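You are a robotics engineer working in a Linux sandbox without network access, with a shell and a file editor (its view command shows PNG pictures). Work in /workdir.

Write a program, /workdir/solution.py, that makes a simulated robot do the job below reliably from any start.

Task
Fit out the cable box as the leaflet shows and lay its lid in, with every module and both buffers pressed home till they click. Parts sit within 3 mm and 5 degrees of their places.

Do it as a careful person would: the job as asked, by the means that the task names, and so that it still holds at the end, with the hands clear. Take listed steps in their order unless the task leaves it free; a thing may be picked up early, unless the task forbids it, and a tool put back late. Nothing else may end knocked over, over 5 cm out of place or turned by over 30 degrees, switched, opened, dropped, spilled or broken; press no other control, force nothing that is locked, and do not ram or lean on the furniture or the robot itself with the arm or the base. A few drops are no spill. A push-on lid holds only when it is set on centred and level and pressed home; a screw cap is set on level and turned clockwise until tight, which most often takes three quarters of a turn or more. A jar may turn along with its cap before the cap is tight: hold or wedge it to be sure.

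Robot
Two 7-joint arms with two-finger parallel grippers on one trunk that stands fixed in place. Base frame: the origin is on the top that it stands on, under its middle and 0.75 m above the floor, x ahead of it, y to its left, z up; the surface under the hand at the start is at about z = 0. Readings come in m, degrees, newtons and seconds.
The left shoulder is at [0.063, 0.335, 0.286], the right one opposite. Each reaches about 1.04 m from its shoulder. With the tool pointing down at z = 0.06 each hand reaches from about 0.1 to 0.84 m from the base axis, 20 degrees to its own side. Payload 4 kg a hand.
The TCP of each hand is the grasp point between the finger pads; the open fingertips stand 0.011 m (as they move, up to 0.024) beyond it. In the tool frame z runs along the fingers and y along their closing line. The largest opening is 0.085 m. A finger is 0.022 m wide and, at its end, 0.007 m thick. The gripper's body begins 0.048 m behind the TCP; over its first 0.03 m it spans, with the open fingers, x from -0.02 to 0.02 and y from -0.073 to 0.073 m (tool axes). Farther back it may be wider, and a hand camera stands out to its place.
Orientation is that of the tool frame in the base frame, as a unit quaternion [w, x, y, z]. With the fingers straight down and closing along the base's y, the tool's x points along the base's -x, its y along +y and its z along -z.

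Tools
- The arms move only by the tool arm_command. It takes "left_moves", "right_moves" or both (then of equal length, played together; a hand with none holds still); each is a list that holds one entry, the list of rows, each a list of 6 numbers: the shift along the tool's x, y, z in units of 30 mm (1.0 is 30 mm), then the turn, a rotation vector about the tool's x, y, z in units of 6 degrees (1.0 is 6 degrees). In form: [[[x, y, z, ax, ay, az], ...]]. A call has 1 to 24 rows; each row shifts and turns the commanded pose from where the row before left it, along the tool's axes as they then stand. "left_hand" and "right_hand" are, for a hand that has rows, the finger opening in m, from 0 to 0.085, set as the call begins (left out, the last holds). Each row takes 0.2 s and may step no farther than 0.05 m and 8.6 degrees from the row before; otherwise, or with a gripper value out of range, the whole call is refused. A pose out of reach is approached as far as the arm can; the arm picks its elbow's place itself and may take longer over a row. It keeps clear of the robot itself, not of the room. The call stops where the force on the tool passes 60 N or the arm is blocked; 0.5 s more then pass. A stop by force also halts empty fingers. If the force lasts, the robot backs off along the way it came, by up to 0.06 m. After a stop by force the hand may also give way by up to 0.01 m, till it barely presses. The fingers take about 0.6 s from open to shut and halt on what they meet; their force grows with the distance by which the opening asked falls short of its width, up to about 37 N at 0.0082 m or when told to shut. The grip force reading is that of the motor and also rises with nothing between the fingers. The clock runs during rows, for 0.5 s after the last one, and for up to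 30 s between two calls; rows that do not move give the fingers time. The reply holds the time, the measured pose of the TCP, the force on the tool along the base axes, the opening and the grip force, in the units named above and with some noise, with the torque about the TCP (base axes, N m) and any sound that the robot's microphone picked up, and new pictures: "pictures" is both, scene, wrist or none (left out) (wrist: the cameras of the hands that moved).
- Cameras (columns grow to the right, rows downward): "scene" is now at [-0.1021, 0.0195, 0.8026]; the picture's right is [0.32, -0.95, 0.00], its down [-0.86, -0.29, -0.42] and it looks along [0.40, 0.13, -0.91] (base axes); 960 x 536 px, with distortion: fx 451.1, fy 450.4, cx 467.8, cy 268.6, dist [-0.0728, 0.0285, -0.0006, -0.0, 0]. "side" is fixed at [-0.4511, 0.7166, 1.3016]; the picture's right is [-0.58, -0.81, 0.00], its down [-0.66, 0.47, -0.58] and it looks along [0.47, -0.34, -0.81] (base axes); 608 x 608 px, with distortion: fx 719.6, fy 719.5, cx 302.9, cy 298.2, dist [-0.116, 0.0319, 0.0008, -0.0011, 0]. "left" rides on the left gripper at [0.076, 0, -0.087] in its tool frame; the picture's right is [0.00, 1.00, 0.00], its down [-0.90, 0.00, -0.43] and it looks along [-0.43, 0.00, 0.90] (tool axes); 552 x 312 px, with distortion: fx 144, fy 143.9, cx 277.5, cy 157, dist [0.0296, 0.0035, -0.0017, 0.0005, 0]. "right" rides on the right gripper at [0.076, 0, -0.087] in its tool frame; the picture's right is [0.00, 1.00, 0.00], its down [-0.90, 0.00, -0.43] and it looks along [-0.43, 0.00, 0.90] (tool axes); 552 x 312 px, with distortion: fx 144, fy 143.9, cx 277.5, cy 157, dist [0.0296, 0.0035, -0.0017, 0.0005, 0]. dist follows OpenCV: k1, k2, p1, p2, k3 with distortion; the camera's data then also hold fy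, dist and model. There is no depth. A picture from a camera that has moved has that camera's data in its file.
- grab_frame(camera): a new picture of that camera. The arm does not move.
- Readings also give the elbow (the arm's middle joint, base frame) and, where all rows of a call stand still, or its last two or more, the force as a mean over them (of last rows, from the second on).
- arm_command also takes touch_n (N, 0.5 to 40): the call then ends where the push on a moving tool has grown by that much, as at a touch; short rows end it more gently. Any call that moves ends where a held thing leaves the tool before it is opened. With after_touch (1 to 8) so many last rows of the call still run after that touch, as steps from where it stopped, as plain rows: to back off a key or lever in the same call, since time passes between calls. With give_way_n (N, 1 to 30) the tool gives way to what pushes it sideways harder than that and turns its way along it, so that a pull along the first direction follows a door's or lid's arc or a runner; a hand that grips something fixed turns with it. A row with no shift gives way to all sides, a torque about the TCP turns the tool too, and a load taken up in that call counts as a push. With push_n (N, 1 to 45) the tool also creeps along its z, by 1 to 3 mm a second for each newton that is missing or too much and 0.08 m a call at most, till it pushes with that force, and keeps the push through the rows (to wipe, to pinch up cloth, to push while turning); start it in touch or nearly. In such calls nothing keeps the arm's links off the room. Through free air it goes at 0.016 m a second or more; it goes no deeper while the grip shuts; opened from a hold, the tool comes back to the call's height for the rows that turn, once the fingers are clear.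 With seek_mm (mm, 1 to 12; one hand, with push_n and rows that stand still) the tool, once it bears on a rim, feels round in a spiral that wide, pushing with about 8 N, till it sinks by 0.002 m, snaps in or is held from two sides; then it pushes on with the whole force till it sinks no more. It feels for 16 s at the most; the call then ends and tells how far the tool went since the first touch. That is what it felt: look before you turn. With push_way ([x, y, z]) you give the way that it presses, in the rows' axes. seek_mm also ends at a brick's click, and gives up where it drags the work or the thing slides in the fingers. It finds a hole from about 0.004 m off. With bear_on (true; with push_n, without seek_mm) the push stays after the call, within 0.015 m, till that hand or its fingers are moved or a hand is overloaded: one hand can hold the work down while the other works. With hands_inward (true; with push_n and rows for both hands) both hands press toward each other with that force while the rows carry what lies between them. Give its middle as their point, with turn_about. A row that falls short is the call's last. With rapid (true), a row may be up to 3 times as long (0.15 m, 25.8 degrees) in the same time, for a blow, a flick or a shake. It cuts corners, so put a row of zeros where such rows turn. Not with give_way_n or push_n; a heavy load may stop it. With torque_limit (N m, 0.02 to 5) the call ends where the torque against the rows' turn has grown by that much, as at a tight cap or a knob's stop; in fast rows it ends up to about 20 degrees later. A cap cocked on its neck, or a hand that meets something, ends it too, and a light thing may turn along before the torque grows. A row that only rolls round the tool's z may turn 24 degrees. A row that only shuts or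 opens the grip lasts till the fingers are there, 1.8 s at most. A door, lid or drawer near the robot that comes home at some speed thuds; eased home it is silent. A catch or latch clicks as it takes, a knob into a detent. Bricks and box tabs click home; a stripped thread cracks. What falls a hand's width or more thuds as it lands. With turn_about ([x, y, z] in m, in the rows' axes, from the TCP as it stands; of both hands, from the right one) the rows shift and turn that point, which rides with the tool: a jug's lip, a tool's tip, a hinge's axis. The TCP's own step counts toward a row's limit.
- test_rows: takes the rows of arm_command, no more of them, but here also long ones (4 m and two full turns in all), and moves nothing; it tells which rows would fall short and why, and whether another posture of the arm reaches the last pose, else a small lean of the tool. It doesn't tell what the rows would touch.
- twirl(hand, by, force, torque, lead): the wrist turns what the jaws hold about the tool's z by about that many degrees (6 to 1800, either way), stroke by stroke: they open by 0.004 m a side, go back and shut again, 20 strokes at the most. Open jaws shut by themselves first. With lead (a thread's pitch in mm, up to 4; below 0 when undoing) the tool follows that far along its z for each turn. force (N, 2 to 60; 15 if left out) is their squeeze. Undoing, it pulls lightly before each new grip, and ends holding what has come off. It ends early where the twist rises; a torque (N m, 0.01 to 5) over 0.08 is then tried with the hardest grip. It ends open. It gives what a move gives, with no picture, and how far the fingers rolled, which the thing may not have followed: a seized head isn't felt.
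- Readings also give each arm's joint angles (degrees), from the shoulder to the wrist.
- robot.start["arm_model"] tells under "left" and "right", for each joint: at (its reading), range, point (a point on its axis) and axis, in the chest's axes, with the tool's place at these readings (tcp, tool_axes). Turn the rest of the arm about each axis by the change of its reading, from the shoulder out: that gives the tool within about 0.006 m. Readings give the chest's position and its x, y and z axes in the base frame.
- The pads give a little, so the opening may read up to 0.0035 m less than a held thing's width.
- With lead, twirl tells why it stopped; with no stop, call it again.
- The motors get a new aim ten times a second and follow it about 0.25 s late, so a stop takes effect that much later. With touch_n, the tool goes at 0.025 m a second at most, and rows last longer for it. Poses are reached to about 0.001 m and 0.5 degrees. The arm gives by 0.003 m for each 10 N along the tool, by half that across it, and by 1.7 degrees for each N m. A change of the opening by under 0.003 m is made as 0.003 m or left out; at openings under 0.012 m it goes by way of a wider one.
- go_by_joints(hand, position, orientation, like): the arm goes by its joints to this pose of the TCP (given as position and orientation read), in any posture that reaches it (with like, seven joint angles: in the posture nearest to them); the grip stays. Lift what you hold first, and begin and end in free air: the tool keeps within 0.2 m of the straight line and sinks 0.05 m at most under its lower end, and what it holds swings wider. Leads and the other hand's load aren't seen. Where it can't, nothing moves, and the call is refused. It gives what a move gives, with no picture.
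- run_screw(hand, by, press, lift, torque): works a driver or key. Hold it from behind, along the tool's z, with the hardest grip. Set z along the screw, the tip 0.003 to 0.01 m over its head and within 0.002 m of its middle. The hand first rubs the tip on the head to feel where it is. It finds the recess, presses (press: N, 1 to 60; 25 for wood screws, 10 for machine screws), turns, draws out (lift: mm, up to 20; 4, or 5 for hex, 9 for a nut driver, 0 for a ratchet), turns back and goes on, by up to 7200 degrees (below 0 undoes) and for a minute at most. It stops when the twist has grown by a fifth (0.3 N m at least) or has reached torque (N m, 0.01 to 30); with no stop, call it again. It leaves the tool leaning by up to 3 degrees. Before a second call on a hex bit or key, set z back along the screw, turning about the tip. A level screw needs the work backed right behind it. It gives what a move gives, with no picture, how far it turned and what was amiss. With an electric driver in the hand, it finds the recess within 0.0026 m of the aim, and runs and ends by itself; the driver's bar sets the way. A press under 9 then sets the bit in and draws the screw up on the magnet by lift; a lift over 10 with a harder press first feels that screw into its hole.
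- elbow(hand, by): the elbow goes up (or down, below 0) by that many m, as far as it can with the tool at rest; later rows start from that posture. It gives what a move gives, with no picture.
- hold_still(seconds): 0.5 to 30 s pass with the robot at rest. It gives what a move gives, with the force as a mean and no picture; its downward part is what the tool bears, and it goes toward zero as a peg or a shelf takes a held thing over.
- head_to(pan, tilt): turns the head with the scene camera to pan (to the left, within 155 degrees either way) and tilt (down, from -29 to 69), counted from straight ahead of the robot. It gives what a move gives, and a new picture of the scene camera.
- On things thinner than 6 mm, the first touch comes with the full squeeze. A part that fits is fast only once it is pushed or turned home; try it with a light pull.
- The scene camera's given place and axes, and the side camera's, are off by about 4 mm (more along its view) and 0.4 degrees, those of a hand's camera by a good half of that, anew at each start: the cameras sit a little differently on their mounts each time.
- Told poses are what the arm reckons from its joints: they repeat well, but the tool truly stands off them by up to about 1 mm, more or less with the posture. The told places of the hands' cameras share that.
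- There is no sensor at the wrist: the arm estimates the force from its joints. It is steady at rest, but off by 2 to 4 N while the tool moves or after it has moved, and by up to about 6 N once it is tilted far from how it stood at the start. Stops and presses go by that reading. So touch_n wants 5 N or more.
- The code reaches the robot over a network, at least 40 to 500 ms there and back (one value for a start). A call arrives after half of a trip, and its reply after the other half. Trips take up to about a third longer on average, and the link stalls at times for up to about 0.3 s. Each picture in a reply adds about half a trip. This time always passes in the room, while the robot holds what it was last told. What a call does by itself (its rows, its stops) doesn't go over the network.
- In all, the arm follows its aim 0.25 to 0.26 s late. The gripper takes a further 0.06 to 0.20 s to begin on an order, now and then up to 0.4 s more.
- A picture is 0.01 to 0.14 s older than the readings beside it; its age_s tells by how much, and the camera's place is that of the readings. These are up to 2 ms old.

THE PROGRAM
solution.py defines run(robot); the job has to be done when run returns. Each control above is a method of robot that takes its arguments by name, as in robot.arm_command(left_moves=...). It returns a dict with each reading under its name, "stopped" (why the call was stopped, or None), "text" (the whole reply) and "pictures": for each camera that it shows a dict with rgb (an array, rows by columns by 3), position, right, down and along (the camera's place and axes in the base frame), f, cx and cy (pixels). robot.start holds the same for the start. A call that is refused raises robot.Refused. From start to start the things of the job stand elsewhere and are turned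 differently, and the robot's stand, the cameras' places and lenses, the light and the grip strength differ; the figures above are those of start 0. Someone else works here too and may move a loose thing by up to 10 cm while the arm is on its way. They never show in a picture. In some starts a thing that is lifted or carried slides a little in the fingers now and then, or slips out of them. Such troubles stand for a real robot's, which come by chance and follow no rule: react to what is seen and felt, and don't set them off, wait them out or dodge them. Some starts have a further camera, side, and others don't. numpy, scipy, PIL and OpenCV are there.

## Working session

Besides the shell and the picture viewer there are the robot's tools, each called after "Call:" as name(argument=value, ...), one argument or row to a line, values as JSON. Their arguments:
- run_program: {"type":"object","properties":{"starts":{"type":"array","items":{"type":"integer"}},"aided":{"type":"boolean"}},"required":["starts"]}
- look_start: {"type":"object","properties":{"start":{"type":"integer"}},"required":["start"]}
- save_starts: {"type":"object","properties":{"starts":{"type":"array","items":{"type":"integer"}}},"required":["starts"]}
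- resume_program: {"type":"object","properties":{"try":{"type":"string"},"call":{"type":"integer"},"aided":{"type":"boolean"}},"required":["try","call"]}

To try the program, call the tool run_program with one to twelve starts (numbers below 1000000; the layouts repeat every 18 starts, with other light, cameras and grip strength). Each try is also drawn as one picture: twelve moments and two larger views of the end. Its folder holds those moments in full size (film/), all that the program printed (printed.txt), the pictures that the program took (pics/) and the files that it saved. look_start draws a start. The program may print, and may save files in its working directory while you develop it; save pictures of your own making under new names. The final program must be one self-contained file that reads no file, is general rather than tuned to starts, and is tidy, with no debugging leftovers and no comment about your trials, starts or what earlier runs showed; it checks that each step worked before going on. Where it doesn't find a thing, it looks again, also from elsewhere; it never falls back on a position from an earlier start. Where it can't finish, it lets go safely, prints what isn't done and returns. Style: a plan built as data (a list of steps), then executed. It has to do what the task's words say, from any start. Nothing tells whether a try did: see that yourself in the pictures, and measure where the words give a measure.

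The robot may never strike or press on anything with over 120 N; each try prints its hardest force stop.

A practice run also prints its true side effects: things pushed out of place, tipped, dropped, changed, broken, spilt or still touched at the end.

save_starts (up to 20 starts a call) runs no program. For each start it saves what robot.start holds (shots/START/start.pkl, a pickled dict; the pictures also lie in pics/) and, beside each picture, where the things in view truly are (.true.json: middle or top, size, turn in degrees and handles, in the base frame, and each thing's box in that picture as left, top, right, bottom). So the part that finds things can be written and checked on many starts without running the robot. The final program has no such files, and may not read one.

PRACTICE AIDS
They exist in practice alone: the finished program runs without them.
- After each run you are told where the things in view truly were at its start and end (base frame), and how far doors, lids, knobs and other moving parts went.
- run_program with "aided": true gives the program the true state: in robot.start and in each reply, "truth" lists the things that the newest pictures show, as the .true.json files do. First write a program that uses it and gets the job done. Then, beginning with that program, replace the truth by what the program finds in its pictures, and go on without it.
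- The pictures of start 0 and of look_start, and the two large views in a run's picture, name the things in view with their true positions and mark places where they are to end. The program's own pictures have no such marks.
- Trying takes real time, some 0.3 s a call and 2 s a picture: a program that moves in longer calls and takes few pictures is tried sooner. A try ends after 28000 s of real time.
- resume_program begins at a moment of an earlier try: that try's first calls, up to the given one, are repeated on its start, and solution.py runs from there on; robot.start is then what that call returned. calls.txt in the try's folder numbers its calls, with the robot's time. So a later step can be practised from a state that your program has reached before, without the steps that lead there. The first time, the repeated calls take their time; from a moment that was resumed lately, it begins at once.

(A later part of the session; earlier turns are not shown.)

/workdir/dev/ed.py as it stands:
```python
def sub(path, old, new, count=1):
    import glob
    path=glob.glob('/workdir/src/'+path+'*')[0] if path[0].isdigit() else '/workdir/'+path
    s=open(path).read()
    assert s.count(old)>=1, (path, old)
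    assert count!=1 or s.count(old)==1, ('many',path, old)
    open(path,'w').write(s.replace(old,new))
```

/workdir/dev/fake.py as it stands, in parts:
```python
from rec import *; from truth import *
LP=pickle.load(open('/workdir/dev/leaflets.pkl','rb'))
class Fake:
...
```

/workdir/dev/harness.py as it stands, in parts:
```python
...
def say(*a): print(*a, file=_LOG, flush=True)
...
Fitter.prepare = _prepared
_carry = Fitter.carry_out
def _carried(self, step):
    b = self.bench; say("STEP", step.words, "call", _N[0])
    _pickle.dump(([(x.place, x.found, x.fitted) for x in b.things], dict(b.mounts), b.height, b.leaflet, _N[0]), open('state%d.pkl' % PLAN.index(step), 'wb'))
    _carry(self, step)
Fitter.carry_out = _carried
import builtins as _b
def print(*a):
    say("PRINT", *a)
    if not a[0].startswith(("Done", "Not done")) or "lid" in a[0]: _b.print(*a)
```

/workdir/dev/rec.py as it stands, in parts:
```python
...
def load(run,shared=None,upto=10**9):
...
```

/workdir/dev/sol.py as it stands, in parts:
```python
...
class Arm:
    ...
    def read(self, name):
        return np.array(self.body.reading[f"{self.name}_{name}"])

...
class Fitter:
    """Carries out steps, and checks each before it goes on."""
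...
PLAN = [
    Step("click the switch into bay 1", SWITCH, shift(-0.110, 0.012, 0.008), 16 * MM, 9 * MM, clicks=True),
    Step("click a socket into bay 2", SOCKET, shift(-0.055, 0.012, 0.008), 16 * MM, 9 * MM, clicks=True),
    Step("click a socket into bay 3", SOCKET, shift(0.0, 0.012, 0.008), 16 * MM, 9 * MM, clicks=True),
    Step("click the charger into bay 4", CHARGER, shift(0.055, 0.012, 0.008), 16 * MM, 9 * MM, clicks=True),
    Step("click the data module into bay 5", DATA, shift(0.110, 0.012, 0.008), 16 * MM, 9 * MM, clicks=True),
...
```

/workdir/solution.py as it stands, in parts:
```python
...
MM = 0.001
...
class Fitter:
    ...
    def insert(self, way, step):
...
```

```bash
cd /workdir && cat src/45_planner.py src/60_survey.py src/62_search.py; cat dev/rec.py dev/vis.py dev/build.py
```

```text
# ---------------------------------------------------------------- keeping clear of things

MARGIN = 10 * MM
LINK_RADIUS = 0.07
SWIVELS = (0, 25, -25, 50, -50)
ELBOW_UP_FOLDS = ((-8, 130, 58), (8, 90, 82))
UPRIGHT_FOLDS = ((-12, 25, 15), (8, 25, 15))
MAST = (drum(55, (0, 45)) + rod((0, 0, 0), (0, 0, 0.06), 0.042) + block((-112, 82), 32, (82, 102))
        + block((-100, -50), 25, (100, 118)) + rod((0, 0, 0.1), (-0.155, 0, 0.72), 0.024)
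        + rod((-0.13, 0, 0.78), (-0.11, 0, 0.85), 0.1))


def link_solids(chain, posture):
    """An arm without its hand."""
    joints = chain.forward(np.array([posture]))[1][0]
    return rod(chain.shoulder, joints[3], 0.06) + rod(joints[3], joints[5], 0.055)


def foot_solids(chain):
    foot = pose((*chain.shoulder[:2], 0))
    return (rod((0, 0, 0), (0, 0, 0.2), 0.048) + rod((0, 0, 0.22), (0, 0, 0.29), 0.068)
            + block(51, 51, (0, 3)) + block((-62, -30), 28, (0, 110), 8)).moved(foot)


class Clearance:
    """Tells how near one arm, with what it holds, comes to the room, and finds ways through it."""

    def __init__(self, chain, room, floor, hand):
        self.chain, self.room, self.floor, self.hand = chain, room, floor, hand

    def of_hand(self, tools):
        return np.minimum(self.hand.gaps_to(self.room, tools), self.hand.bottoms(tools) - self.floor)

    def of_links(self, postures):
        joints = self.chain.forward(postures)[1]
        centres = np.concatenate([np.linspace(joints[:, 1], joints[:, 3], 9)[4:],
                                  np.linspace(joints[:, 3], joints[:, 5], 7)[1:]])
        return np.minimum(self.room.gaps(centres), centres[..., 2] - self.floor).min(0) - LINK_RADIUS

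    def of_arm(self, postures):
        postures = np.asarray(postures)
        return np.minimum(self.of_hand(self.chain.forward(postures)[0]), self.of_links(postures))

    def postures(self, strokes):
        """For each stroke, a row of tool poses, the posture to begin it in and its cost, infinite if out of reach."""
        chosen, costs = np.zeros((len(strokes), 7)), np.full(len(strokes), np.inf)
        wrists = strokes[..., :3, 3] - self.chain.hand * strokes[..., :3, 2] - self.chain.shoulder
        near = (np.abs(np.linalg.norm(wrists, axis=-1) - 0.485) < 0.245).all(1)
        for swivel, bend in itertools.product(SWIVELS, (1, -1)):
            open_ = np.flatnonzero(near & np.isinf(costs))
            if not len(open_):
                break
            found, slack = self.chain.solve(strokes[open_].reshape(-1, 4, 4), swivel, bend)
            good = (slack > 2) & (found[:, 3] > 20) & (np.abs(found[:, 4]) < 125) & (np.abs(found[:, 5]) > 8)
            good[good] = self.of_links(found[good]) > MARGIN
            cost = np.where(good, 4 / np.maximum(slack, 1) + np.abs(found[:, 6]) / 400 + abs(swivel) / 20, np.inf)
            found = found.reshape(len(open_), -1, 7)
            smooth = np.ptp(found, axis=1).max(1) < 60
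            chosen[open_], costs[open_] = found[:, 0], np.where(smooth, cost.reshape(len(open_), -1).max(1), np.inf)
        return chosen, costs

    def passes(self, start, end):
        postures = np.linspace(start, end, 3 + int(np.abs(end - start).max() / 2))
        return all(gaps.min() > min(MARGIN, gaps[0] - MM, max(gaps[-1] - MM, 0))
                   for gaps in (self.of_links(postures), self.of_hand(self.chain.forward(postures)[0])))

    def waypoints(self, start, goal):
        postures = []
        for end in (start, goal):
            tool = self.chain.forward(end[None])[0][0]
            lifted, slack = self.chain.solve([raised(tool, height) for height in (0.04, 0.1, 0.2, 0.3)],
                                             end[2] * self.chain.signs[2], np.sign(end[5] * self.chain.signs[5]))
            postures += list(lifted[slack > 1])
        for swing in np.unique(np.clip(np.add.outer((start[0], goal[0]), (-40, 0, 40)), -170, 170)):
            postures += [folded(swing, fold, roll) for fold in ELBOW_UP_FOLDS + UPRIGHT_FOLDS
                         for roll in (start[6], goal[6])]
        return list(itertools.compress(postures, self.of_arm(postures) > MARGIN))

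    def route(self, start, goal):
        """The shortest chain of postures from start to goal whose straight joint moves are all clear."""
        nodes = np.array([start, goal] + self.waypoints(start, goal))
        costs = np.linalg.norm((nodes[:, None] - nodes) * (1, 1, 1, 1, 0.6, 0.6, 0.4), axis=2) + 5
        checked = set()
        while True:
            lengths, previous = dijkstra(costs, indices=1, return_predecessors=True)
            if np.isinf(lengths[0]):
                raise Trouble("there is no clear way for the arm")
            path = [0]
            while path[-1] != 1:
                path.append(previous[path[-1]])
            for leg in zip(path, path[1:]):
                if leg not in checked and not self.passes(*nodes[list(leg)]):
                    costs[leg] = costs[leg[::-1]] = np.inf
                    break
                checked.add(leg)
            else:
                return nodes[path]


def folded(swing, fold, roll):
    return np.array([swing, fold[0], 0, fold[1], 0, fold[2], roll], float)
# ---------------------------------------------------------------- where to look from

HAND_CAMERA = pose((0.076, 0, -0.087), np.transpose([(0, 1, 0), (-0.9026, 0, -0.4305), (-0.4305, 0, 0.9026)]))
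SURVEY_HEIGHT = 0.17


def in_sight(tool, points, blinds):
    """Which points a hand's camera would show well, clear of its fingers."""
    camera = tool @ HAND_CAMERA
    x, y, z = within(camera, points).T
    shown = (np.abs(x) < 1.45 * z) & (y > -0.9 * z) & (y < 0.06 * z) & (x * x + y * y + z * z < 0.39 ** 2)
    shown[shown] = ~blinds.hide(camera[:3, 3], points[shown])
    return shown


def survey(body, earlier=(), around=None):
    """Views that cover the table, or its part around a point, above all where the earlier ones do not."""
    bench, blinds = body.bench, body.blinds()
    cells = bench.chart(0.025, 0.02).points(bench.height + 0.01).reshape(-1, 3)
    cells = cells[blinds.gaps(cells) > 0.012]
    if around is not None:
        cells = cells[np.linalg.norm((cells - around)[:, :2], axis=1) < 0.17]
    need = np.where(within(bench.leaflet, cells)[:, 1] < -0.06, 1.0, 0.3)
    for view in earlier:
        shown = view.sees(cells) & (view.grain(cells) < 2.7 * MM) & ~blinds.hide(view.eye, cells)
        need[shown] *= 0.6
    tools = np.array([pose(point) @ turn(z=yaw) @ DOWN for yaw in range(0, 360, 45)
                      for point in bench.chart(0.09, 0.02).points(bench.height + SURVEY_HEIGHT).reshape(-1, 3)])
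    stands = []
    for arm in body.free_arms():
        clearance = arm.clearance()
        postures, costs = clearance.postures(tools[:, None])
        usable = np.flatnonzero(costs < 1)
        stands += [(arm, postures[index], costs[index], in_sight(tools[index], cells, blinds))
                   for index in usable[clearance.of_hand(tools[usable]) > 0.035]]
    chosen, enough = [], 0.006 * need.sum()
    while stands and len(chosen) < (12 if around is None else 4):
        arm, posture, _, shown = max(stands, key=lambda stand: need[stand[3]].sum() * (1 - 0.4 * stand[2]))
        if need[shown].sum() <= enough:
            break
        need[shown] *= 0.2
        chosen.append((arm, posture))
        stands = [stand for stand in stands if stand[0] is not arm or np.abs(stand[1] - posture).max() > 20]
    views = []
    for arm in sorted(body.arms, key=lambda arm: arm.parked):
        postures = sorted((posture for owner, posture in chosen if owner is arm), key=lambda posture: posture[0])
        for posture in postures:
            with suppress(Trouble):
                arm.travel(posture)
                views.append(arm.look())
    return views


def close_views(body, middle, radius, blinds, count=2):
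    """Views from nearby of what lies round a point, each from another side."""
    options = np.array(list(itertools.product(range(0, 360, 30), (0, 20, -20, 45, -45), (0, 0.7, -0.7),
                                              np.array([0.135, 0.18, 0.24, 0.33]) + 0.55 * radius)))
    tools = np.array([pose(middle) @ turn(z=yaw) @ turn(y=lean) @ DOWN
                      @ pose(-carry(HAND_CAMERA, unit(np.array([aside, -0.15, 1])) * distance))
                      for yaw, lean, aside, distance in options])
    eyes = (tools @ HAND_CAMERA)[:, :3, 3]
    sights = unit(eyes - middle)
    hidden = np.mean([blinds.hide(middle + (spoke + (0, 0, 0.1)) * radius / 2, eyes) for spoke in spokes(6)], 0)
    faults = (10 * options[:, 3] + 0.6 * np.abs(options[:, 2]) + np.abs(options[:, 1]) / 90 + 6 * hidden
              + 3 * np.abs(sights[:, 2] - 0.87))
    stands = []
    for arm in body.free_arms():
        clearance = arm.clearance()
        postures, costs = clearance.postures(tools[:, None])
        costs += faults + 0.7 * (not arm.other.parked) + np.abs(postures - arm.read("joint angles")).max(1) / 300
        usable = np.flatnonzero(np.isfinite(costs))
        stands += [(costs[index], sights[index], arm, postures[index])
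                   for index in usable[clearance.of_hand(tools[usable]) > 1.2 * MARGIN]]
    views = []
    for _ in range(count + 2):
        if not stands or len(views) == count:
            break
        _, sight, arm, posture = min(stands, key=lambda stand: stand[0])
        stands = [(cost + 3 * ramp(other @ sight, 0.75, 1) + 0.5 * (owner is not arm), other, owner, angles)
                  for cost, other, owner, angles in stands]
        with suppress(Trouble):
            arm.travel(posture)
            views.append(arm.look())
    return views
# ---------------------------------------------------------------- finding things in views

OVERLAP = 8 * MM


def tinted(colour, tints):
    """From 0 to 1, how well tints, the logarithms of colours over the table's, go with a colour's name."""
    red, green, blue = np.moveaxis(tints, -1, 0)
    if colour == "red":
        return ramp(red - green, 0.35, 0.6)
    if colour == "blue":
        return ramp(blue - red, 0.35, 0.6)
    if colour == "wood":
        return ramp(red - blue, 0.2, 0.35) * ramp(red - green, 0.55, 0.4)
    plain = ramp(np.abs(red - blue), 0.45, 0.3)
    return plain * (ramp(green, -0.4, -0.85) if colour == "black" else ramp(green, -0.95, -0.6))


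def standing_out(values, reach):
    """By how much each cell of a map exceeds its surroundings, where it is not part of a line or a border."""
    sides = [ndimage.shift(values, spoke[:2] * reach, order=0, mode="nearest") for spoke in spokes(24)]
    return values - np.minimum(sides[:12], sides[12:]).max(0)


def buffer_shades(places, points, sight):
    """How bright a buffer and its shadow look, in each of many poses, along parallel sights through points."""
    axes, offsets = places[:, None, :3, 2].astype("f"), (points - places[:, None, :3, 3]).astype("f")
    rise, along = axes @ sight.astype("f") + 1e-6, np.einsum("nij,nij->ni", offsets, axes)
    across, run = offsets - along[..., None] * axes, sight.astype("f") - rise[..., None] * axes
    pace = (run ** 2).sum(2) + 1e-6
    passing = -np.einsum("nij,nij->ni", across, run) / pace
    miss = np.einsum("nij,nij->ni", across, across) - passing ** 2 * pace
    offsets -= axes * 12 * MM
    ground = offsets - sight.astype("f") * (offsets[..., 2:] + 6 * MM) / np.float32(sight[2])
    shades = 1 - 0.4 * np.minimum((7.5 * MM) ** 2 / np.einsum("nij,nij->ni", ground, ground), 1)
    nearest = np.full(shades.shape, np.inf, "f")
    for radius, (low, high) in BUFFER_DRUMS:
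        chord = np.sqrt(np.maximum((radius * MM) ** 2 - miss, 0) / pace)
        middle, span = ((low + high) / 2 * MM - along) / rise, (high - low) / 2 * MM / np.abs(rise)
        enter = np.maximum(passing - chord, middle - span)
        hit = enter < np.minimum(np.minimum(passing + chord, middle + span), nearest)
        upward = np.where(enter > middle - span, (across[..., 2] + enter * run[..., 2]) / (radius * MM),
                          -np.sign(rise) * axes[..., 2])
        shades, nearest = np.where(hit, 0.75 + 0.4 * np.clip(upward, -1, 1), shades), np.where(hit, enter, nearest)
    return np.log(shades)


class Evidence:
    """Views, with what is known to stand in them, against which many poses of a part are scored at once."""

    def __init__(self, bench, views, blinds):
        self.bench, self.blinds, self.depths, self.tints = bench, blinds, {}, {}
        table = bench.chart(0.015, 0.03).points(bench.height)
        for view in views:
            self.depths[view] = np.minimum(view.robot_depths, view.depths(blinds) + 2 * MM)
            bare = table[view.sees(table, self.depths[view])]
            if len(bare) > 5:
                shades = view.shades()
                self.tints[view] = shades - np.percentile(sample(shades, view.pixels(bare)), 60, axis=0).astype("f")
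        self.views = list(self.tints)

    def nearest(self, point, count):
        """The views that show a point most finely."""
        points = point + CORNERS * 8 * MM
        shares = {view: view.sees(points, self.depths[view]).mean() for view in self.views}
        return sorted((view for view in self.views if shares[view] >= 0.5),
                      key=lambda view: view.grain(point) / shares[view])[:count]

    def laid(self, chart, height, read):
        """The mean over the views of what `read` makes of their tints, laid on a chart at a height over the table."""
        points, total, weight = chart.points(self.bench.height + height), 0, 0.3
        for view in self.views:
            pixels = view.pixels(points)
            seen = view.sees(points, self.depths[view], pixels)
            if seen.any():
                share = seen * np.minimum(2.5 * MM / view.grain(points), 1) ** 2
                total, weight = total + share * read(sample(self.tints[view], pixels), seen), weight + share
        return total / weight + np.zeros(points.shape[:2])

    def likeness(self, places, view):
        """How well a view agrees with the shades of a buffer, which is too small to be told by its edges."""
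        def detail(patches):
            return unit(((patches - ndimage.gaussian_filter(patches, 2, axes=(-2, -1))) * window).reshape(-1, window.size))

        middle = (places[:, :3, :3] @ BUFFER.shape.middle + places[:, :3, 3]).mean(0)
        sight, steps = unit(middle - view.eye), np.arange(-14, 15) * MM
        side = unit(np.cross(sight, view.place[:3, 1]))
        points = middle + steps[:, None, None] * side + steps[:, None] * np.cross(sight, side)
        whole = np.exp(-(np.hypot(steps[:, None], steps) / (13 * MM)) ** 4)
        window = whole * view.sees(points, self.depths[view] + 4 * MM)
        seen = sample(self.tints[view], view.pixels(points), cv2.INTER_CUBIC).mean(2)
        drawn = buffer_shades(places, points.reshape(-1, 3), sight).reshape(-1, *window.shape)
        drawn = ndimage.gaussian_filter(drawn, view.grain(middle) / MM, axes=(1, 2))
        return detail(drawn) @ detail(np.maximum(seen, np.median(seen) - 0.6))[0] * ramp(window.sum() / whole.sum(), 0, 0.7)

    def scores(self, kind, places, views, tolerance):
        """From 0 to 1, how well the views bear out each pose, by edges within a tolerance and by colour."""
        if kind is BUFFER:
            return np.maximum(np.mean([self.likeness(places, view) for view in views], 0), 0) ** 1.5
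        edges, sights, showing = kind.shape.sketch
        usable = np.flatnonzero(showing.mean(0) > 0.02)[:36 if tolerance > 3 * MM else 180]
        axes, origins = places[:, :3, :3].transpose(0, 2, 1), places[:, None, :3, 3]
        points, ways = edges[usable, 0] @ axes + origins, edges[usable, 1] @ axes * MM
        skin = (0.75 * edges[:20, 0] + 0.25 * kind.shape.middle) @ axes + origins
        total = 0
        for view in views:
            grain = view.grain(origins[0, 0])
            blur = max(tolerance / grain - 0.5, 0.1)
            field = cv2.GaussianBlur(view.ridges, (0, 0), blur) * np.float32(np.hypot(1, blur))
            eyes = ((view.eye - origins) @ places[:, :3, :3])[:, 0] - kind.shape.middle
            pixels = view.pixels(points)
            along = as_complex(view.pixels(points + ways) - pixels)
            lengths = np.abs(along) * showing[(eyes @ sights.T).argmax(1)][:, usable]
            shown = lengths * view.sees(points, self.depths[view] + 4 * MM, pixels)
            match = (as_complex(sample(field, pixels)) * along.conj() / (along + 1e-6)).real
            score = (shown * np.clip(match, -0.3, 1)).sum(1) / (0.7 * shown.sum(1) + 0.3 * lengths.sum(1) + 1e-6)
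            if kind.colour:
                pixels = view.pixels(skin)
                seen = view.sees(skin, self.depths[view], pixels)
                agreeing = (seen * tinted(kind.colour, sample(self.tints[view], pixels))).sum(1) / (seen.sum(1) + 0.5)
                score = score * (0.2 + 0.8 * agreeing ** 2)
            total = total + score
        return total / len(views)

    def marked(self, kind, place):
        """How sharply the views show a module's marks and edges, which tell it from one turned by a quarter."""
        sightings = [Sighting(shape, place, view, self.blinds) for view in self.views
                     for shape in (kind.shape, Shape(kind.shape.solids, kind.marks))]
        measures = [sighting.measure(place, 2) for sighting in sightings if len(sighting.edges) > 3]
        return sum(np.mean(clear * np.exp(-(misses / 0.7) ** 2)) for _, _, misses, _, clear in measures)

    def hunt(self, kind, seeds, freedom, views, tolerance):
        """Narrow many rough poses down to the one that fits best."""
        random = np.random.default_rng(0)
        shape, places = kind.shape, np.array(seeds)
        free = np.abs(freedom).sum(1) > 0
        while True:
            scores = self.scores(kind, places, views, tolerance)
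            places = places[np.argsort(-scores)[:8 * free.sum()]]
            if tolerance < min(MM, shape.radius / 30):
                break
            tolerance *= 0.65 if free.sum() < 6 else 0.8
            copies = np.repeat(places, 4 * free.sum(), 0)
            changes = random.normal(size=(len(copies), 6)) * free * tolerance
            middles = copies[:, :3, :3] @ shape.middle + copies[:, :3, 3] + changes[:, :3]
            copies[:, :3, :3] = Rotation.from_rotvec(changes[:, 3:] / shape.radius).as_matrix() @ copies[:, :3, :3]
            copies[:, :3, 3] = middles - copies[:, :3, :3] @ shape.middle
            places = np.concatenate([places, copies])
        guess = (Guess(shape, places[0], freedom, self.blinds, scores.max()) if kind is BUFFER
                 else fit(shape, places[0], views, freedom, self.blinds, FINE))
        if self.blinds.gaps(carry(guess.place, shape.edges[:, 0])).min() > -OVERLAP:
            guess.score = np.sqrt(max(self.scores(kind, guess.place[None], views, MM)[0], 0) * guess.support)
        return guess

    def resting(self, kind, spot):
        """The best pose, if any view shows the spot, of a small part that lies about there on whichever face."""
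        views = self.nearest(spot, 3)
        if not views:
            return []
        step = kind.shape.radius / 4.5
        seeds = np.array([pose((spot[0] + x * step, spot[1] + y * step, self.bench.height)) @ turn(z=yaw)
                          for x, y in itertools.product(range(-2, 3), repeat=2) for yaw in range(0, 360, 15)])
        guesses = [self.hunt(kind, seeds @ rest, LEVEL, views, 0.6 * step) for rest in kind.shape.rests]
        return [max(guesses, key=lambda guess: guess.score)]

    def spots(self, kind):
        """Places on the table where a small part of this kind may lie, the likeliest first."""
        def cue(tints, seen):
            if kind.colour != "white":
                return tinted(kind.colour, tints)
            grey, near = tints.mean(2), np.ones((5, 5), np.uint8)
            if kind is BUFFER:
                return ramp(grey - cv2.morphologyEx(grey, cv2.MORPH_OPEN, np.ones((7, 7), np.uint8)), 0.04, 0.3)
            return ramp(cv2.dilate(grey, near) - cv2.erode(grey, near), 0.08, 0.35)

        chart, size = self.bench.chart(3 * MM, 0.01), kind.shape.radius / (3 * MM)
        height = carry(kind.shape.rests[0], kind.shape.middle)[2] * 1.3
        points = chart.points(self.bench.height + height)
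        cues = self.laid(chart, height, cue) * (self.blinds.gaps(points - (0, 0, height / 2)) > height / 2 + 2 * MM)
        blobs = standing_out(cv2.GaussianBlur(cues, (0, 0), size / 4), 1.2 * size + 3)
        peaks = (blobs == ndimage.maximum_filter(blobs, int(2 * size) + 3)) & (blobs > 0.08)
        return points[peaks][np.argsort(-blobs[peaks])]

    def large(self, kind, freedom, height=0.0):
        """The best level pose of the box, the frame or the lid at a height over the table."""
        chart, edges = self.bench.chart(4 * MM), kind.shape.edges
        edges = edges[(np.abs(edges[:, 1, 2]) < 0.5) & kind.shape.showing(np.array([0, 0, 9]), edges)]
        levels = np.round(edges[:, 0, 2] / 0.02)
        layers, vacant = [], self.blinds.gaps(chart.points(self.bench.height + 10 * MM)) > 7.5 * MM
        for level in np.unique(levels):
            points, ways, _ = edges[levels == level].transpose(1, 0, 2)
            field = self.laid(chart, height + points[:, 2].mean(), lambda tints, seen: as_complex(ridges(tints, seen)))
            layers.append((ndimage.gaussian_filter(field * vacant, 0.7), points, as_complex(ways) ** 2))
        found = [raised(place, self.bench.height + height) for place in chart.sweep(layers, 2, 3)]
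        reverse = next(place for place in found if place[:3, 0] @ found[0][:3, 0] < -0.98)
        guesses = []
        for place in (found[0], found[0] @ turn(z=180), reverse):
            points = carry(place, edges[:, 0])
            views = sorted(self.views, key=lambda view: -view.sees(points).mean() / view.grain(place[:3, 3]))
            guesses.append(self.hunt(kind, [place] * 40, freedom, views[:5], 6 * MM))
        return max(guesses, key=lambda guess: guess.support)
from sol import *
import pickle,glob,vis
def P(T):
    if T is None: return "None"
    return "(%.1f %.1f %.1f | yaw %.1f tilt %.1f)" % (*T[:3, 3] * 1000, wrapped(heading(T[:, 1]) - 90), np.degrees(np.arccos(np.clip(T[2, 2], -1, 1))))
def load(run,shared=None,upto=10**9):
    d=sorted(glob.glob(f'/workdir/runs/*{run}'))[-1]; out=[]
    with open(d+'/views.pkl','rb') as f:
        while len(out)<upto:
            try: a,meta=pickle.load(f)
            except EOFError: break
            v=View.__new__(View); v.__dict__.update(a); v.meta=meta
            if 'robot' in a: v.robot=Solids(a['robot'])
            else: v.robot=MAST+joined(hand_solids(meta['openings'][h]).moved(meta['tools'][h]) for h in HANDS)
            v.mounts=shared if shared is not None else defaultdict(pose,v.mounts); out.append(v)
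    return out
def draw(v,items=(),z=2,at=None,r=60,label=None,mask=False,g=0.7):
    im=vis.enh(v.rgb,g)
    if mask:
        m=cv2.resize((v.robot_depths<8).astype(np.uint8),None,fx=4,fy=4,interpolation=cv2.INTER_NEAREST)[2:,2:]; m=np.pad(m,((0,8),(0,8)))[:im.shape[0],:im.shape[1]]>0; im[m]=im[m]*0.6+np.array([0,90,0])
    o=np.zeros(2) if at is None else v.pixels(np.array([at]))[0]-r
    size=(im.shape[1]*z,im.shape[0]*z) if at is None else (2*r*z,2*r*z)
    im=cv2.warpAffine(im,np.array([[z,0,-z*o[0]],[0,z,-z*o[1]]],float),tuple(map(int,size)),flags=cv2.INTER_CUBIC)
    for it in items:
        shape,place=it[:2]
        if place is None: continue
        e=shape.edges[shape.showing(within(place,v.eye),shape.edges)]
        if len(e):
            for u in (v.pixels(carry(place,e[:,0]))-o)*z: 
                if 0<=u[0]<size[0]-1 and 0<=u[1]<size[1]-1: im[int(round(u[1])),int(round(u[0]))]=it[2] if len(it)>2 else (255,0,255)
    cv2.putText(im,f'{v.number} {v.camera}' if label is None else str(label),(3,14),0,0.45,(255,255,0),1)
    return im
KINDS={k.name:k for k in (BOX,FRAME,LID,SWITCH,CHARGER,HOLDER,SOCKET,GROMMET,DATA,BUFFER)}
import numpy as np, cv2, pickle
def project(pic,P):
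    P=np.asarray(P,float)-pic['position']
    z=P@np.asarray(pic['along']); x=P@np.asarray(pic['right'])/z; y=P@np.asarray(pic['down'])/z
    k1,k2,p1,p2,k3=pic['dist']; r2=x*x+y*y; k=1+k1*r2+k2*r2*r2+k3*r2**3
    xd=x*k+2*p1*x*y+p2*(r2+2*x*x); yd=y*k+p1*(r2+2*y*y)+2*p2*x*y
    u=pic['f']*xd+pic['cx']; v=pic['fy']*yd+pic['cy']
    bad=(z<=0.01)|(r2>8)
    return np.stack([np.where(bad,-1e3,u),np.where(bad,-1e3,v)],-1)
def rect(pic,c,ex,ey,w,h,res):
    U,V=np.meshgrid((np.arange(int(w/res))+.5)*res-w/2,(np.arange(int(h/res))+.5)*res-h/2)
    P=np.asarray(c)+U[...,None]*np.asarray(ex)+V[...,None]*np.asarray(ey)
    uv=project(pic,P).astype(np.float32)
    return cv2.remap(pic['rgb'],uv[...,0],uv[...,1],cv2.INTER_CUBIC),uv
def enh(im,g=0.6):
    im=im.astype(float); im=im/np.percentile(im.reshape(-1,3),95,axis=0)*0.85
    return (255*np.clip(im,0,1)**g).astype(np.uint8)
def sheet(ims,cols,path='dev/a.png'):
    h=max(i.shape[0] for i in ims); w=max(i.shape[1] for i in ims)
    rows=-(-len(ims)//cols); o=np.zeros((rows*h,cols*w,3),np.uint8)
    for k,i in enumerate(ims):
        if i.ndim==2: i=np.dstack([i]*3)
        o[k//cols*h:k//cols*h+i.shape[0],k%cols*w:k%cols*w+i.shape[1]]=i
    cv2.imwrite(path,o[:,:,::-1])
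def crop(pic,P,r=40,z=5,g=0.6,label=None):
    u,v=project(pic,P)
    M=np.array([[z,0,z*(r-u)],[0,z,z*(r-v)]],float)
    o=cv2.warpAffine(enh(pic['rgb'],g),M,(int(2*r*z),int(2*r*z)),flags=cv2.INTER_CUBIC)
    if label is not None: cv2.putText(o,str(label),(3,16),0,0.55,(255,255,0),1)
    return o
def gridview(pic,c,yaw,z,x0,x1,y0,y1,res=0.0002,g=0.7,step=10):
    a=np.radians(yaw); ex=np.array([np.cos(a),np.sin(a),0]); ey=np.array([-np.sin(a),np.cos(a),0])
    cc=np.array([c[0],c[1],z])+ex*(x0+x1)/2000+ey*(y0+y1)/2000
    p=dict(pic); p['rgb']=enh(pic['rgb'],g)
    im,_=rect(p,cc,ex,-ey,(x1-x0)/1000,(y1-y0)/1000,res)
    for x in range(-(-x0//step)*step,x1,step):
        u=int((x-x0)/1000/res); cv2.putText(im,str(x),(u-10,10),0,0.35,(255,0,0),1)
        for y in range(-(-y0//step)*step,y1,step):
            v=int((y1-y)/1000/res); cv2.circle(im,(u,v),1,(255,0,0),-1)
            if x==-(-x0//step)*step: cv2.putText(im,str(y),(0,v+4),0,0.35,(255,0,0),1)
    return im
import glob,sys,os
os.chdir('/workdir')
s='\n\n'.join(open(f).read() for f in sorted(glob.glob('src/*.py')))
open('dev/sol.py','w').write(s)
a=sys.argv[1:]
if a==['final']: open('solution.py','w').write(s)
elif a: open('solution.py','w').write(s+''.join('\n\n'+open(f'dev/{n}.py').read() for n in a))
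```

```bash
cd /workdir && python - <<'E'
import sys; sys.path.insert(0,'dev')
from ed import sub
sub('75','min(3 * MM, width / 2)','min(4.5 * MM, width / 2)')
E
python dev/build.py harness && wc -l solution.py
```

```text
2053 solution.py
```

Call:
run_program(
  starts=[0,2],
)

```text
start 0: the program crashed; ended at 0 s after 0 calls; force stops 0; side effects: none; picture: runs/016_start0/film.png
truly, at the start (base frame, m): cable box middle [0.196, 0.121, 0.029], turned -90.0 degrees; cord grommet middle [0.369, 0.63, 0.015], turned 25.0 degrees; cord grommet middle [-0.009, 0.312, 0.015], turned 19.0 degrees; flap frame middle [0.349, 0.359, 0.011], turned -89.0 degrees; flap lid middle [0.366, -0.049, 0.009], turned -89.0 degrees; switch module middle [0.166, -0.104, 0.016], turned 101.0 degrees; socket module middle [0.267, -0.087, 0.016], turned -129.0 degrees; socket module middle [0.189, -0.295, 0.016], turned 66.0 degrees; charger module middle [0.144, -0.212, 0.016], turned -127.0 degrees; data module middle [0.048, 0.156, 0.016], turned 176.0 degrees; lid buffer middle [0.183, 0.325, 0.006], turned 153.0 degrees; lid buffer middle [0.102, 0.149, 0.006], turned -175.0 degrees; cable box leaflet middle [0.544, 0.168, 0.132], turned -87.0 degrees; buffer holder middle [0.222, 0.426, 0.006], turned -89.0 degrees
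truly, at the end (base frame, m): cable box middle [0.196, 0.121, 0.029], turned -90.0 degrees; cord grommet middle [0.369, 0.63, 0.015], turned 25.0 degrees; cord grommet middle [-0.009, 0.312, 0.015], turned 19.0 degrees; flap frame middle [0.349, 0.359, 0.011], turned -89.0 degrees; flap lid middle [0.366, -0.049, 0.009], turned -89.0 degrees; switch module middle [0.166, -0.104, 0.016], turned 101.0 degrees; socket module middle [0.267, -0.087, 0.016], turned -129.0 degrees; socket module middle [0.189, -0.295, 0.016], turned 66.0 degrees; charger module middle [0.144, -0.212, 0.016], turned -127.0 degrees; data module middle [0.048, 0.156, 0.016], turned 176.0 degrees; lid buffer middle [0.183, 0.325, 0.006], turned 153.0 degrees; lid buffer middle [0.102, 0.149, 0.006], turned -175.0 degrees; cable box leaflet middle [0.544, 0.168, 0.132], turned -87.0 degrees; buffer holder middle [0.222, 0.426, 0.006], turned -89.0 degrees
Traceback (most recent call last):
  File "solution.py", line 1963, in run
    fitter.prepare()
    ~~~~~~~~~~~~~~^^
  File "solution.py", line 2041, in _prepared
    _prepare(self); b = self.bench
    ~~~~~~~~^^^^^^
  File "solution.py", line 1737, in prepare
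    self.scout.take_stock()
    ~~~~~~~~~~~~~~~~~~~~~^^
  File "solution.py", line 1452, in take_stock
    self.find_table()
    ~~~~~~~~~~~~~~~^^
  File "solution.py", line 1467, in find_table
    views = body.views(body.reading)
  File "solution.py", line 2007, in _kept
    say("   view", v.number, v.camera)
    ~~~^^^^^^^^^^^^^^^^^^^^^^^^^^^^^^^
  File "solution.py", line 1979, in say
    def say(*a): print(*a, file=_LOG, flush=True)
                 ~~~~~^^^^^^^^^^^^^^^^^^^^^^^^^^^
TypeError: print() got an unexpected keyword argument 'file'

start 2: the program crashed; ended at 0 s after 0 calls; force stops 0; side effects: none; picture: runs/016_start2/film.png
truly, at the start (base frame, m): cable box middle [0.322, -0.23, 0.029], turned -40.0 degrees; cord grommet middle [0.157, -0.33, 0.015], turned -23.0 degrees; cord grommet middle [0.246, -0.357, 0.015], turned 135.0 degrees; flap frame middle [0.289, 0.039, 0.011], turned -42.0 degrees; flap lid middle [0.589, -0.169, 0.009], turned -37.0 degrees; switch module middle [0.497, -0.517, 0.016], turned -103.0 degrees; socket module middle [0.67, -0.397, 0.016], turned 11.0 degrees; socket module middle [0.515, -0.368, 0.016], turned 87.0 degrees; charger module middle [0.584, -0.438, 0.016], turned -152.0 degrees; data module middle [0.347, -0.471, 0.016], turned -63.0 degrees; lid buffer middle [0.145, -0.254, 0.006], turned 79.0 degrees; lid buffer middle [-0.027, -0.106, 0.006], turned 83.0 degrees; cable box leaflet middle [0.552, 0.087, 0.132], turned -40.0 degrees
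truly, at the end (base frame, m): cable box middle [0.322, -0.23, 0.029], turned -40.0 degrees; cord grommet middle [0.157, -0.33, 0.015], turned -23.0 degrees; cord grommet middle [0.246, -0.357, 0.015], turned 135.0 degrees; flap frame middle [0.289, 0.039, 0.011], turned -42.0 degrees; flap lid middle [0.589, -0.169, 0.009], turned -37.0 degrees; switch module middle [0.497, -0.517, 0.016], turned -103.0 degrees; socket module middle [0.67, -0.397, 0.016], turned 11.0 degrees; socket module middle [0.515, -0.368, 0.016], turned 87.0 degrees; charger module middle [0.584, -0.438, 0.016], turned -152.0 degrees; data module middle [0.347, -0.471, 0.016], turned -63.0 degrees; lid buffer middle [0.145, -0.254, 0.006], turned 79.0 degrees; lid buffer middle [-0.027, -0.106, 0.006], turned 83.0 degrees; cable box leaflet middle [0.552, 0.087, 0.132], turned -40.0 degrees
Traceback (most recent call last):
  File "solution.py", line 1963, in run
    fitter.prepare()
    ~~~~~~~~~~~~~~^^
  File "solution.py", line 2041, in _prepared
    _prepare(self); b = self.bench
    ~~~~~~~~^^^^^^
  File "solution.py", line 1737, in prepare
    self.scout.take_stock()
    ~~~~~~~~~~~~~~~~~~~~~^^
  File "solution.py", line 1452, in take_stock
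    self.find_table()
    ~~~~~~~~~~~~~~~^^
  File "solution.py", line 1467, in find_table
    views = body.views(body.reading)
  File "solution.py", line 2007, in _kept
    say("   view", v.number, v.camera)
    ~~~^^^^^^^^^^^^^^^^^^^^^^^^^^^^^^^
  File "solution.py", line 1979, in say
    def say(*a): print(*a, file=_LOG, flush=True)
                 ~~~~~^^^^^^^^^^^^^^^^^^^^^^^^^^^
TypeError: print() got an unexpected keyword argument 'file'
```

```bash
cd /workdir && python - <<'E'
import sys; sys.path.insert(0,'dev')
from ed import sub
sub('dev/harness.py','def say(*a): print(*a, file=_LOG, flush=True)','import builtins as _b\ndef say(*a): _b.print(*a, file=_LOG, flush=True)')
E
cat > dev/resume.py <<'E'
def _resumed(self):
    b = self.bench; run_, k = open('/workdir/dev/resume.txt').read().split()
    things, mounts, b.height, b.leaflet, _N[0] = _pickle.load(open(f'/workdir/runs/{run_}/state{k}.pkl', 'rb'))
    b.mounts.update(mounts)
    for t, (p, f, g) in zip(b.things, things): t.place, t.found, t.fitted = p, f, g
    _FULL[:] = PLAN; del PLAN[:int(k)]
Fitter.prepare = _resumed
Fitter.make_room = lambda self, steps: None
E
python - <<'E'
import sys; sys.path.insert(0,'/workdir/dev')
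from ed import sub
sub('dev/harness.py',"PLAN.index(step)","_FULL.index(step)")
sub('dev/harness.py',"_carry = Fitter.carry_out","_FULL = list(PLAN)\n_carry = Fitter.carry_out")
E
python dev/build.py harness
```

```text
(no output)
```

Call:
run_program(
  starts=[0,2],
)

```text
start 0: the program ran to its end; ended at 2046 s after 892 calls; force stops 0; side effects: none; picture: runs/017_start0/film.png
truly, at the start (base frame, m): cable box middle [0.196, 0.121, 0.029], turned -90.0 degrees; cord grommet middle [0.369, 0.63, 0.015], turned 25.0 degrees; cord grommet middle [-0.009, 0.312, 0.015], turned 19.0 degrees; flap frame middle [0.349, 0.359, 0.011], turned -89.0 degrees; flap lid middle [0.366, -0.049, 0.009], turned -89.0 degrees; switch module middle [0.166, -0.104, 0.016], turned 101.0 degrees; socket module middle [0.267, -0.087, 0.016], turned -129.0 degrees; socket module middle [0.189, -0.295, 0.016], turned 66.0 degrees; charger module middle [0.144, -0.212, 0.016], turned -127.0 degrees; data module middle [0.048, 0.156, 0.016], turned 176.0 degrees; lid buffer middle [0.183, 0.325, 0.006], turned 153.0 degrees; lid buffer middle [0.102, 0.149, 0.006], turned -175.0 degrees; cable box leaflet middle [0.544, 0.168, 0.132], turned -87.0 degrees; buffer holder middle [0.222, 0.426, 0.006], turned -89.0 degrees
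truly, at the end (base frame, m): cable box middle [0.196, 0.121, 0.029], turned -90.0 degrees; cord grommet middle [0.195, -0.037, 0.043], turned -91.0 degrees; cord grommet middle [0.197, 0.28, 0.043], turned -91.0 degrees; flap frame middle [0.195, 0.122, 0.054], turned -90.0 degrees; flap lid middle [0.366, -0.049, 0.009], turned -89.0 degrees; switch module middle [0.209, 0.231, 0.024], turned 89.0 degrees; socket module middle [0.208, 0.177, 0.025], turned -90.0 degrees; socket module middle [0.208, 0.121, 0.025], turned -90.0 degrees; charger module middle [0.207, 0.066, 0.025], turned 89.0 degrees; data module middle [0.207, 0.011, 0.025], turned 89.0 degrees; lid buffer middle [0.161, 0.252, 0.052], turned -21.0 degrees; lid buffer middle [0.102, 0.149, 0.006], turned -175.0 degrees
Done: slide a grommet into the left notch.
Done: slide a grommet into the right notch.
While trying to click a buffer into the left hole: the robot refused go_by_joints: it found no way there; nothing moved.
While trying to click a buffer into the left hole: the robot refused go_by_joints: it found no way there; nothing moved.
While trying to click a buffer into the left hole: the robot refused go_by_joints: it found no way there; nothing moved.
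While trying to click a buffer into the left hole: the robot refused go_by_joints: it found no way there; nothing moved.
While trying to click a buffer into the left hole: the robot refused go_by_joints: it found no way there; nothing moved.
While trying to click a buffer into the left hole: the robot refused go_by_joints: it found no way there; nothing moved.
While trying to click a buffer into the left hole: the buffer is not to be found.
Stopped: the buffer is not in its seat.
Not done: lay the lid into the frame.

start 2: the program ran to its end; ended at 2811 s after 1138 calls; force stops 0; side effects: none; picture: runs/017_start2/film.png
truly, at the start (base frame, m): cable box middle [0.322, -0.23, 0.029], turned -40.0 degrees; cord grommet middle [0.157, -0.33, 0.015], turned -23.0 degrees; cord grommet middle [0.246, -0.357, 0.015], turned 135.0 degrees; flap frame middle [0.289, 0.039, 0.011], turned -42.0 degrees; flap lid middle [0.589, -0.169, 0.009], turned -37.0 degrees; switch module middle [0.497, -0.517, 0.016], turned -103.0 degrees; socket module middle [0.67, -0.397, 0.016], turned 11.0 degrees; socket module middle [0.515, -0.368, 0.016], turned 87.0 degrees; charger module middle [0.584, -0.438, 0.016], turned -152.0 degrees; data module middle [0.347, -0.471, 0.016], turned -63.0 degrees; lid buffer middle [0.145, -0.254, 0.006], turned 79.0 degrees; lid buffer middle [-0.027, -0.106, 0.006], turned 83.0 degrees; cable box leaflet middle [0.552, 0.087, 0.132], turned -40.0 degrees
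truly, at the end (base frame, m): cable box middle [0.318, -0.218, 0.029], turned -38.0 degrees; cord grommet middle [0.443, -0.316, 0.043], turned -38.0 degrees; cord grommet middle [0.193, -0.121, 0.043], turned 142.0 degrees; flap frame middle [0.318, -0.219, 0.054], turned -38.0 degrees; flap lid middle [0.589, -0.169, 0.009], turned -37.0 degrees; switch module middle [0.238, -0.141, 0.025], turned -37.0 degrees; socket module middle [0.325, -0.209, 0.025], turned -38.0 degrees; socket module middle [0.282, -0.175, 0.025], turned 142.0 degrees; charger module middle [0.368, -0.243, 0.025], turned 142.0 degrees; data module middle [0.412, -0.277, 0.025], turned -38.0 degrees; lid buffer middle [0.199, -0.165, 0.057], turned -63.0 degrees; lid buffer middle [-0.027, -0.106, 0.006], turned 83.0 degrees
Done: slide a grommet into the left notch.
Done: slide a grommet into the right notch.
While trying to click a buffer into the left hole: the robot refused go_by_joints: it found no way there; nothing moved.
While trying to click a buffer into the left hole: the robot refused go_by_joints: it found no way there; nothing moved.
While trying to click a buffer into the left hole: the robot refused go_by_joints: it found no way there; nothing moved.
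While trying to click a buffer into the left hole: the buffer is not to be found.
While trying to click a buffer into the left hole: the buffer is not to be found.
While trying to click a buffer into the left hole: the buffer is not to be found.
While trying to click a buffer into the left hole: the buffer is not to be found.
Stopped: the buffer is not in its seat.
Not done: lay the lid into the frame.
```

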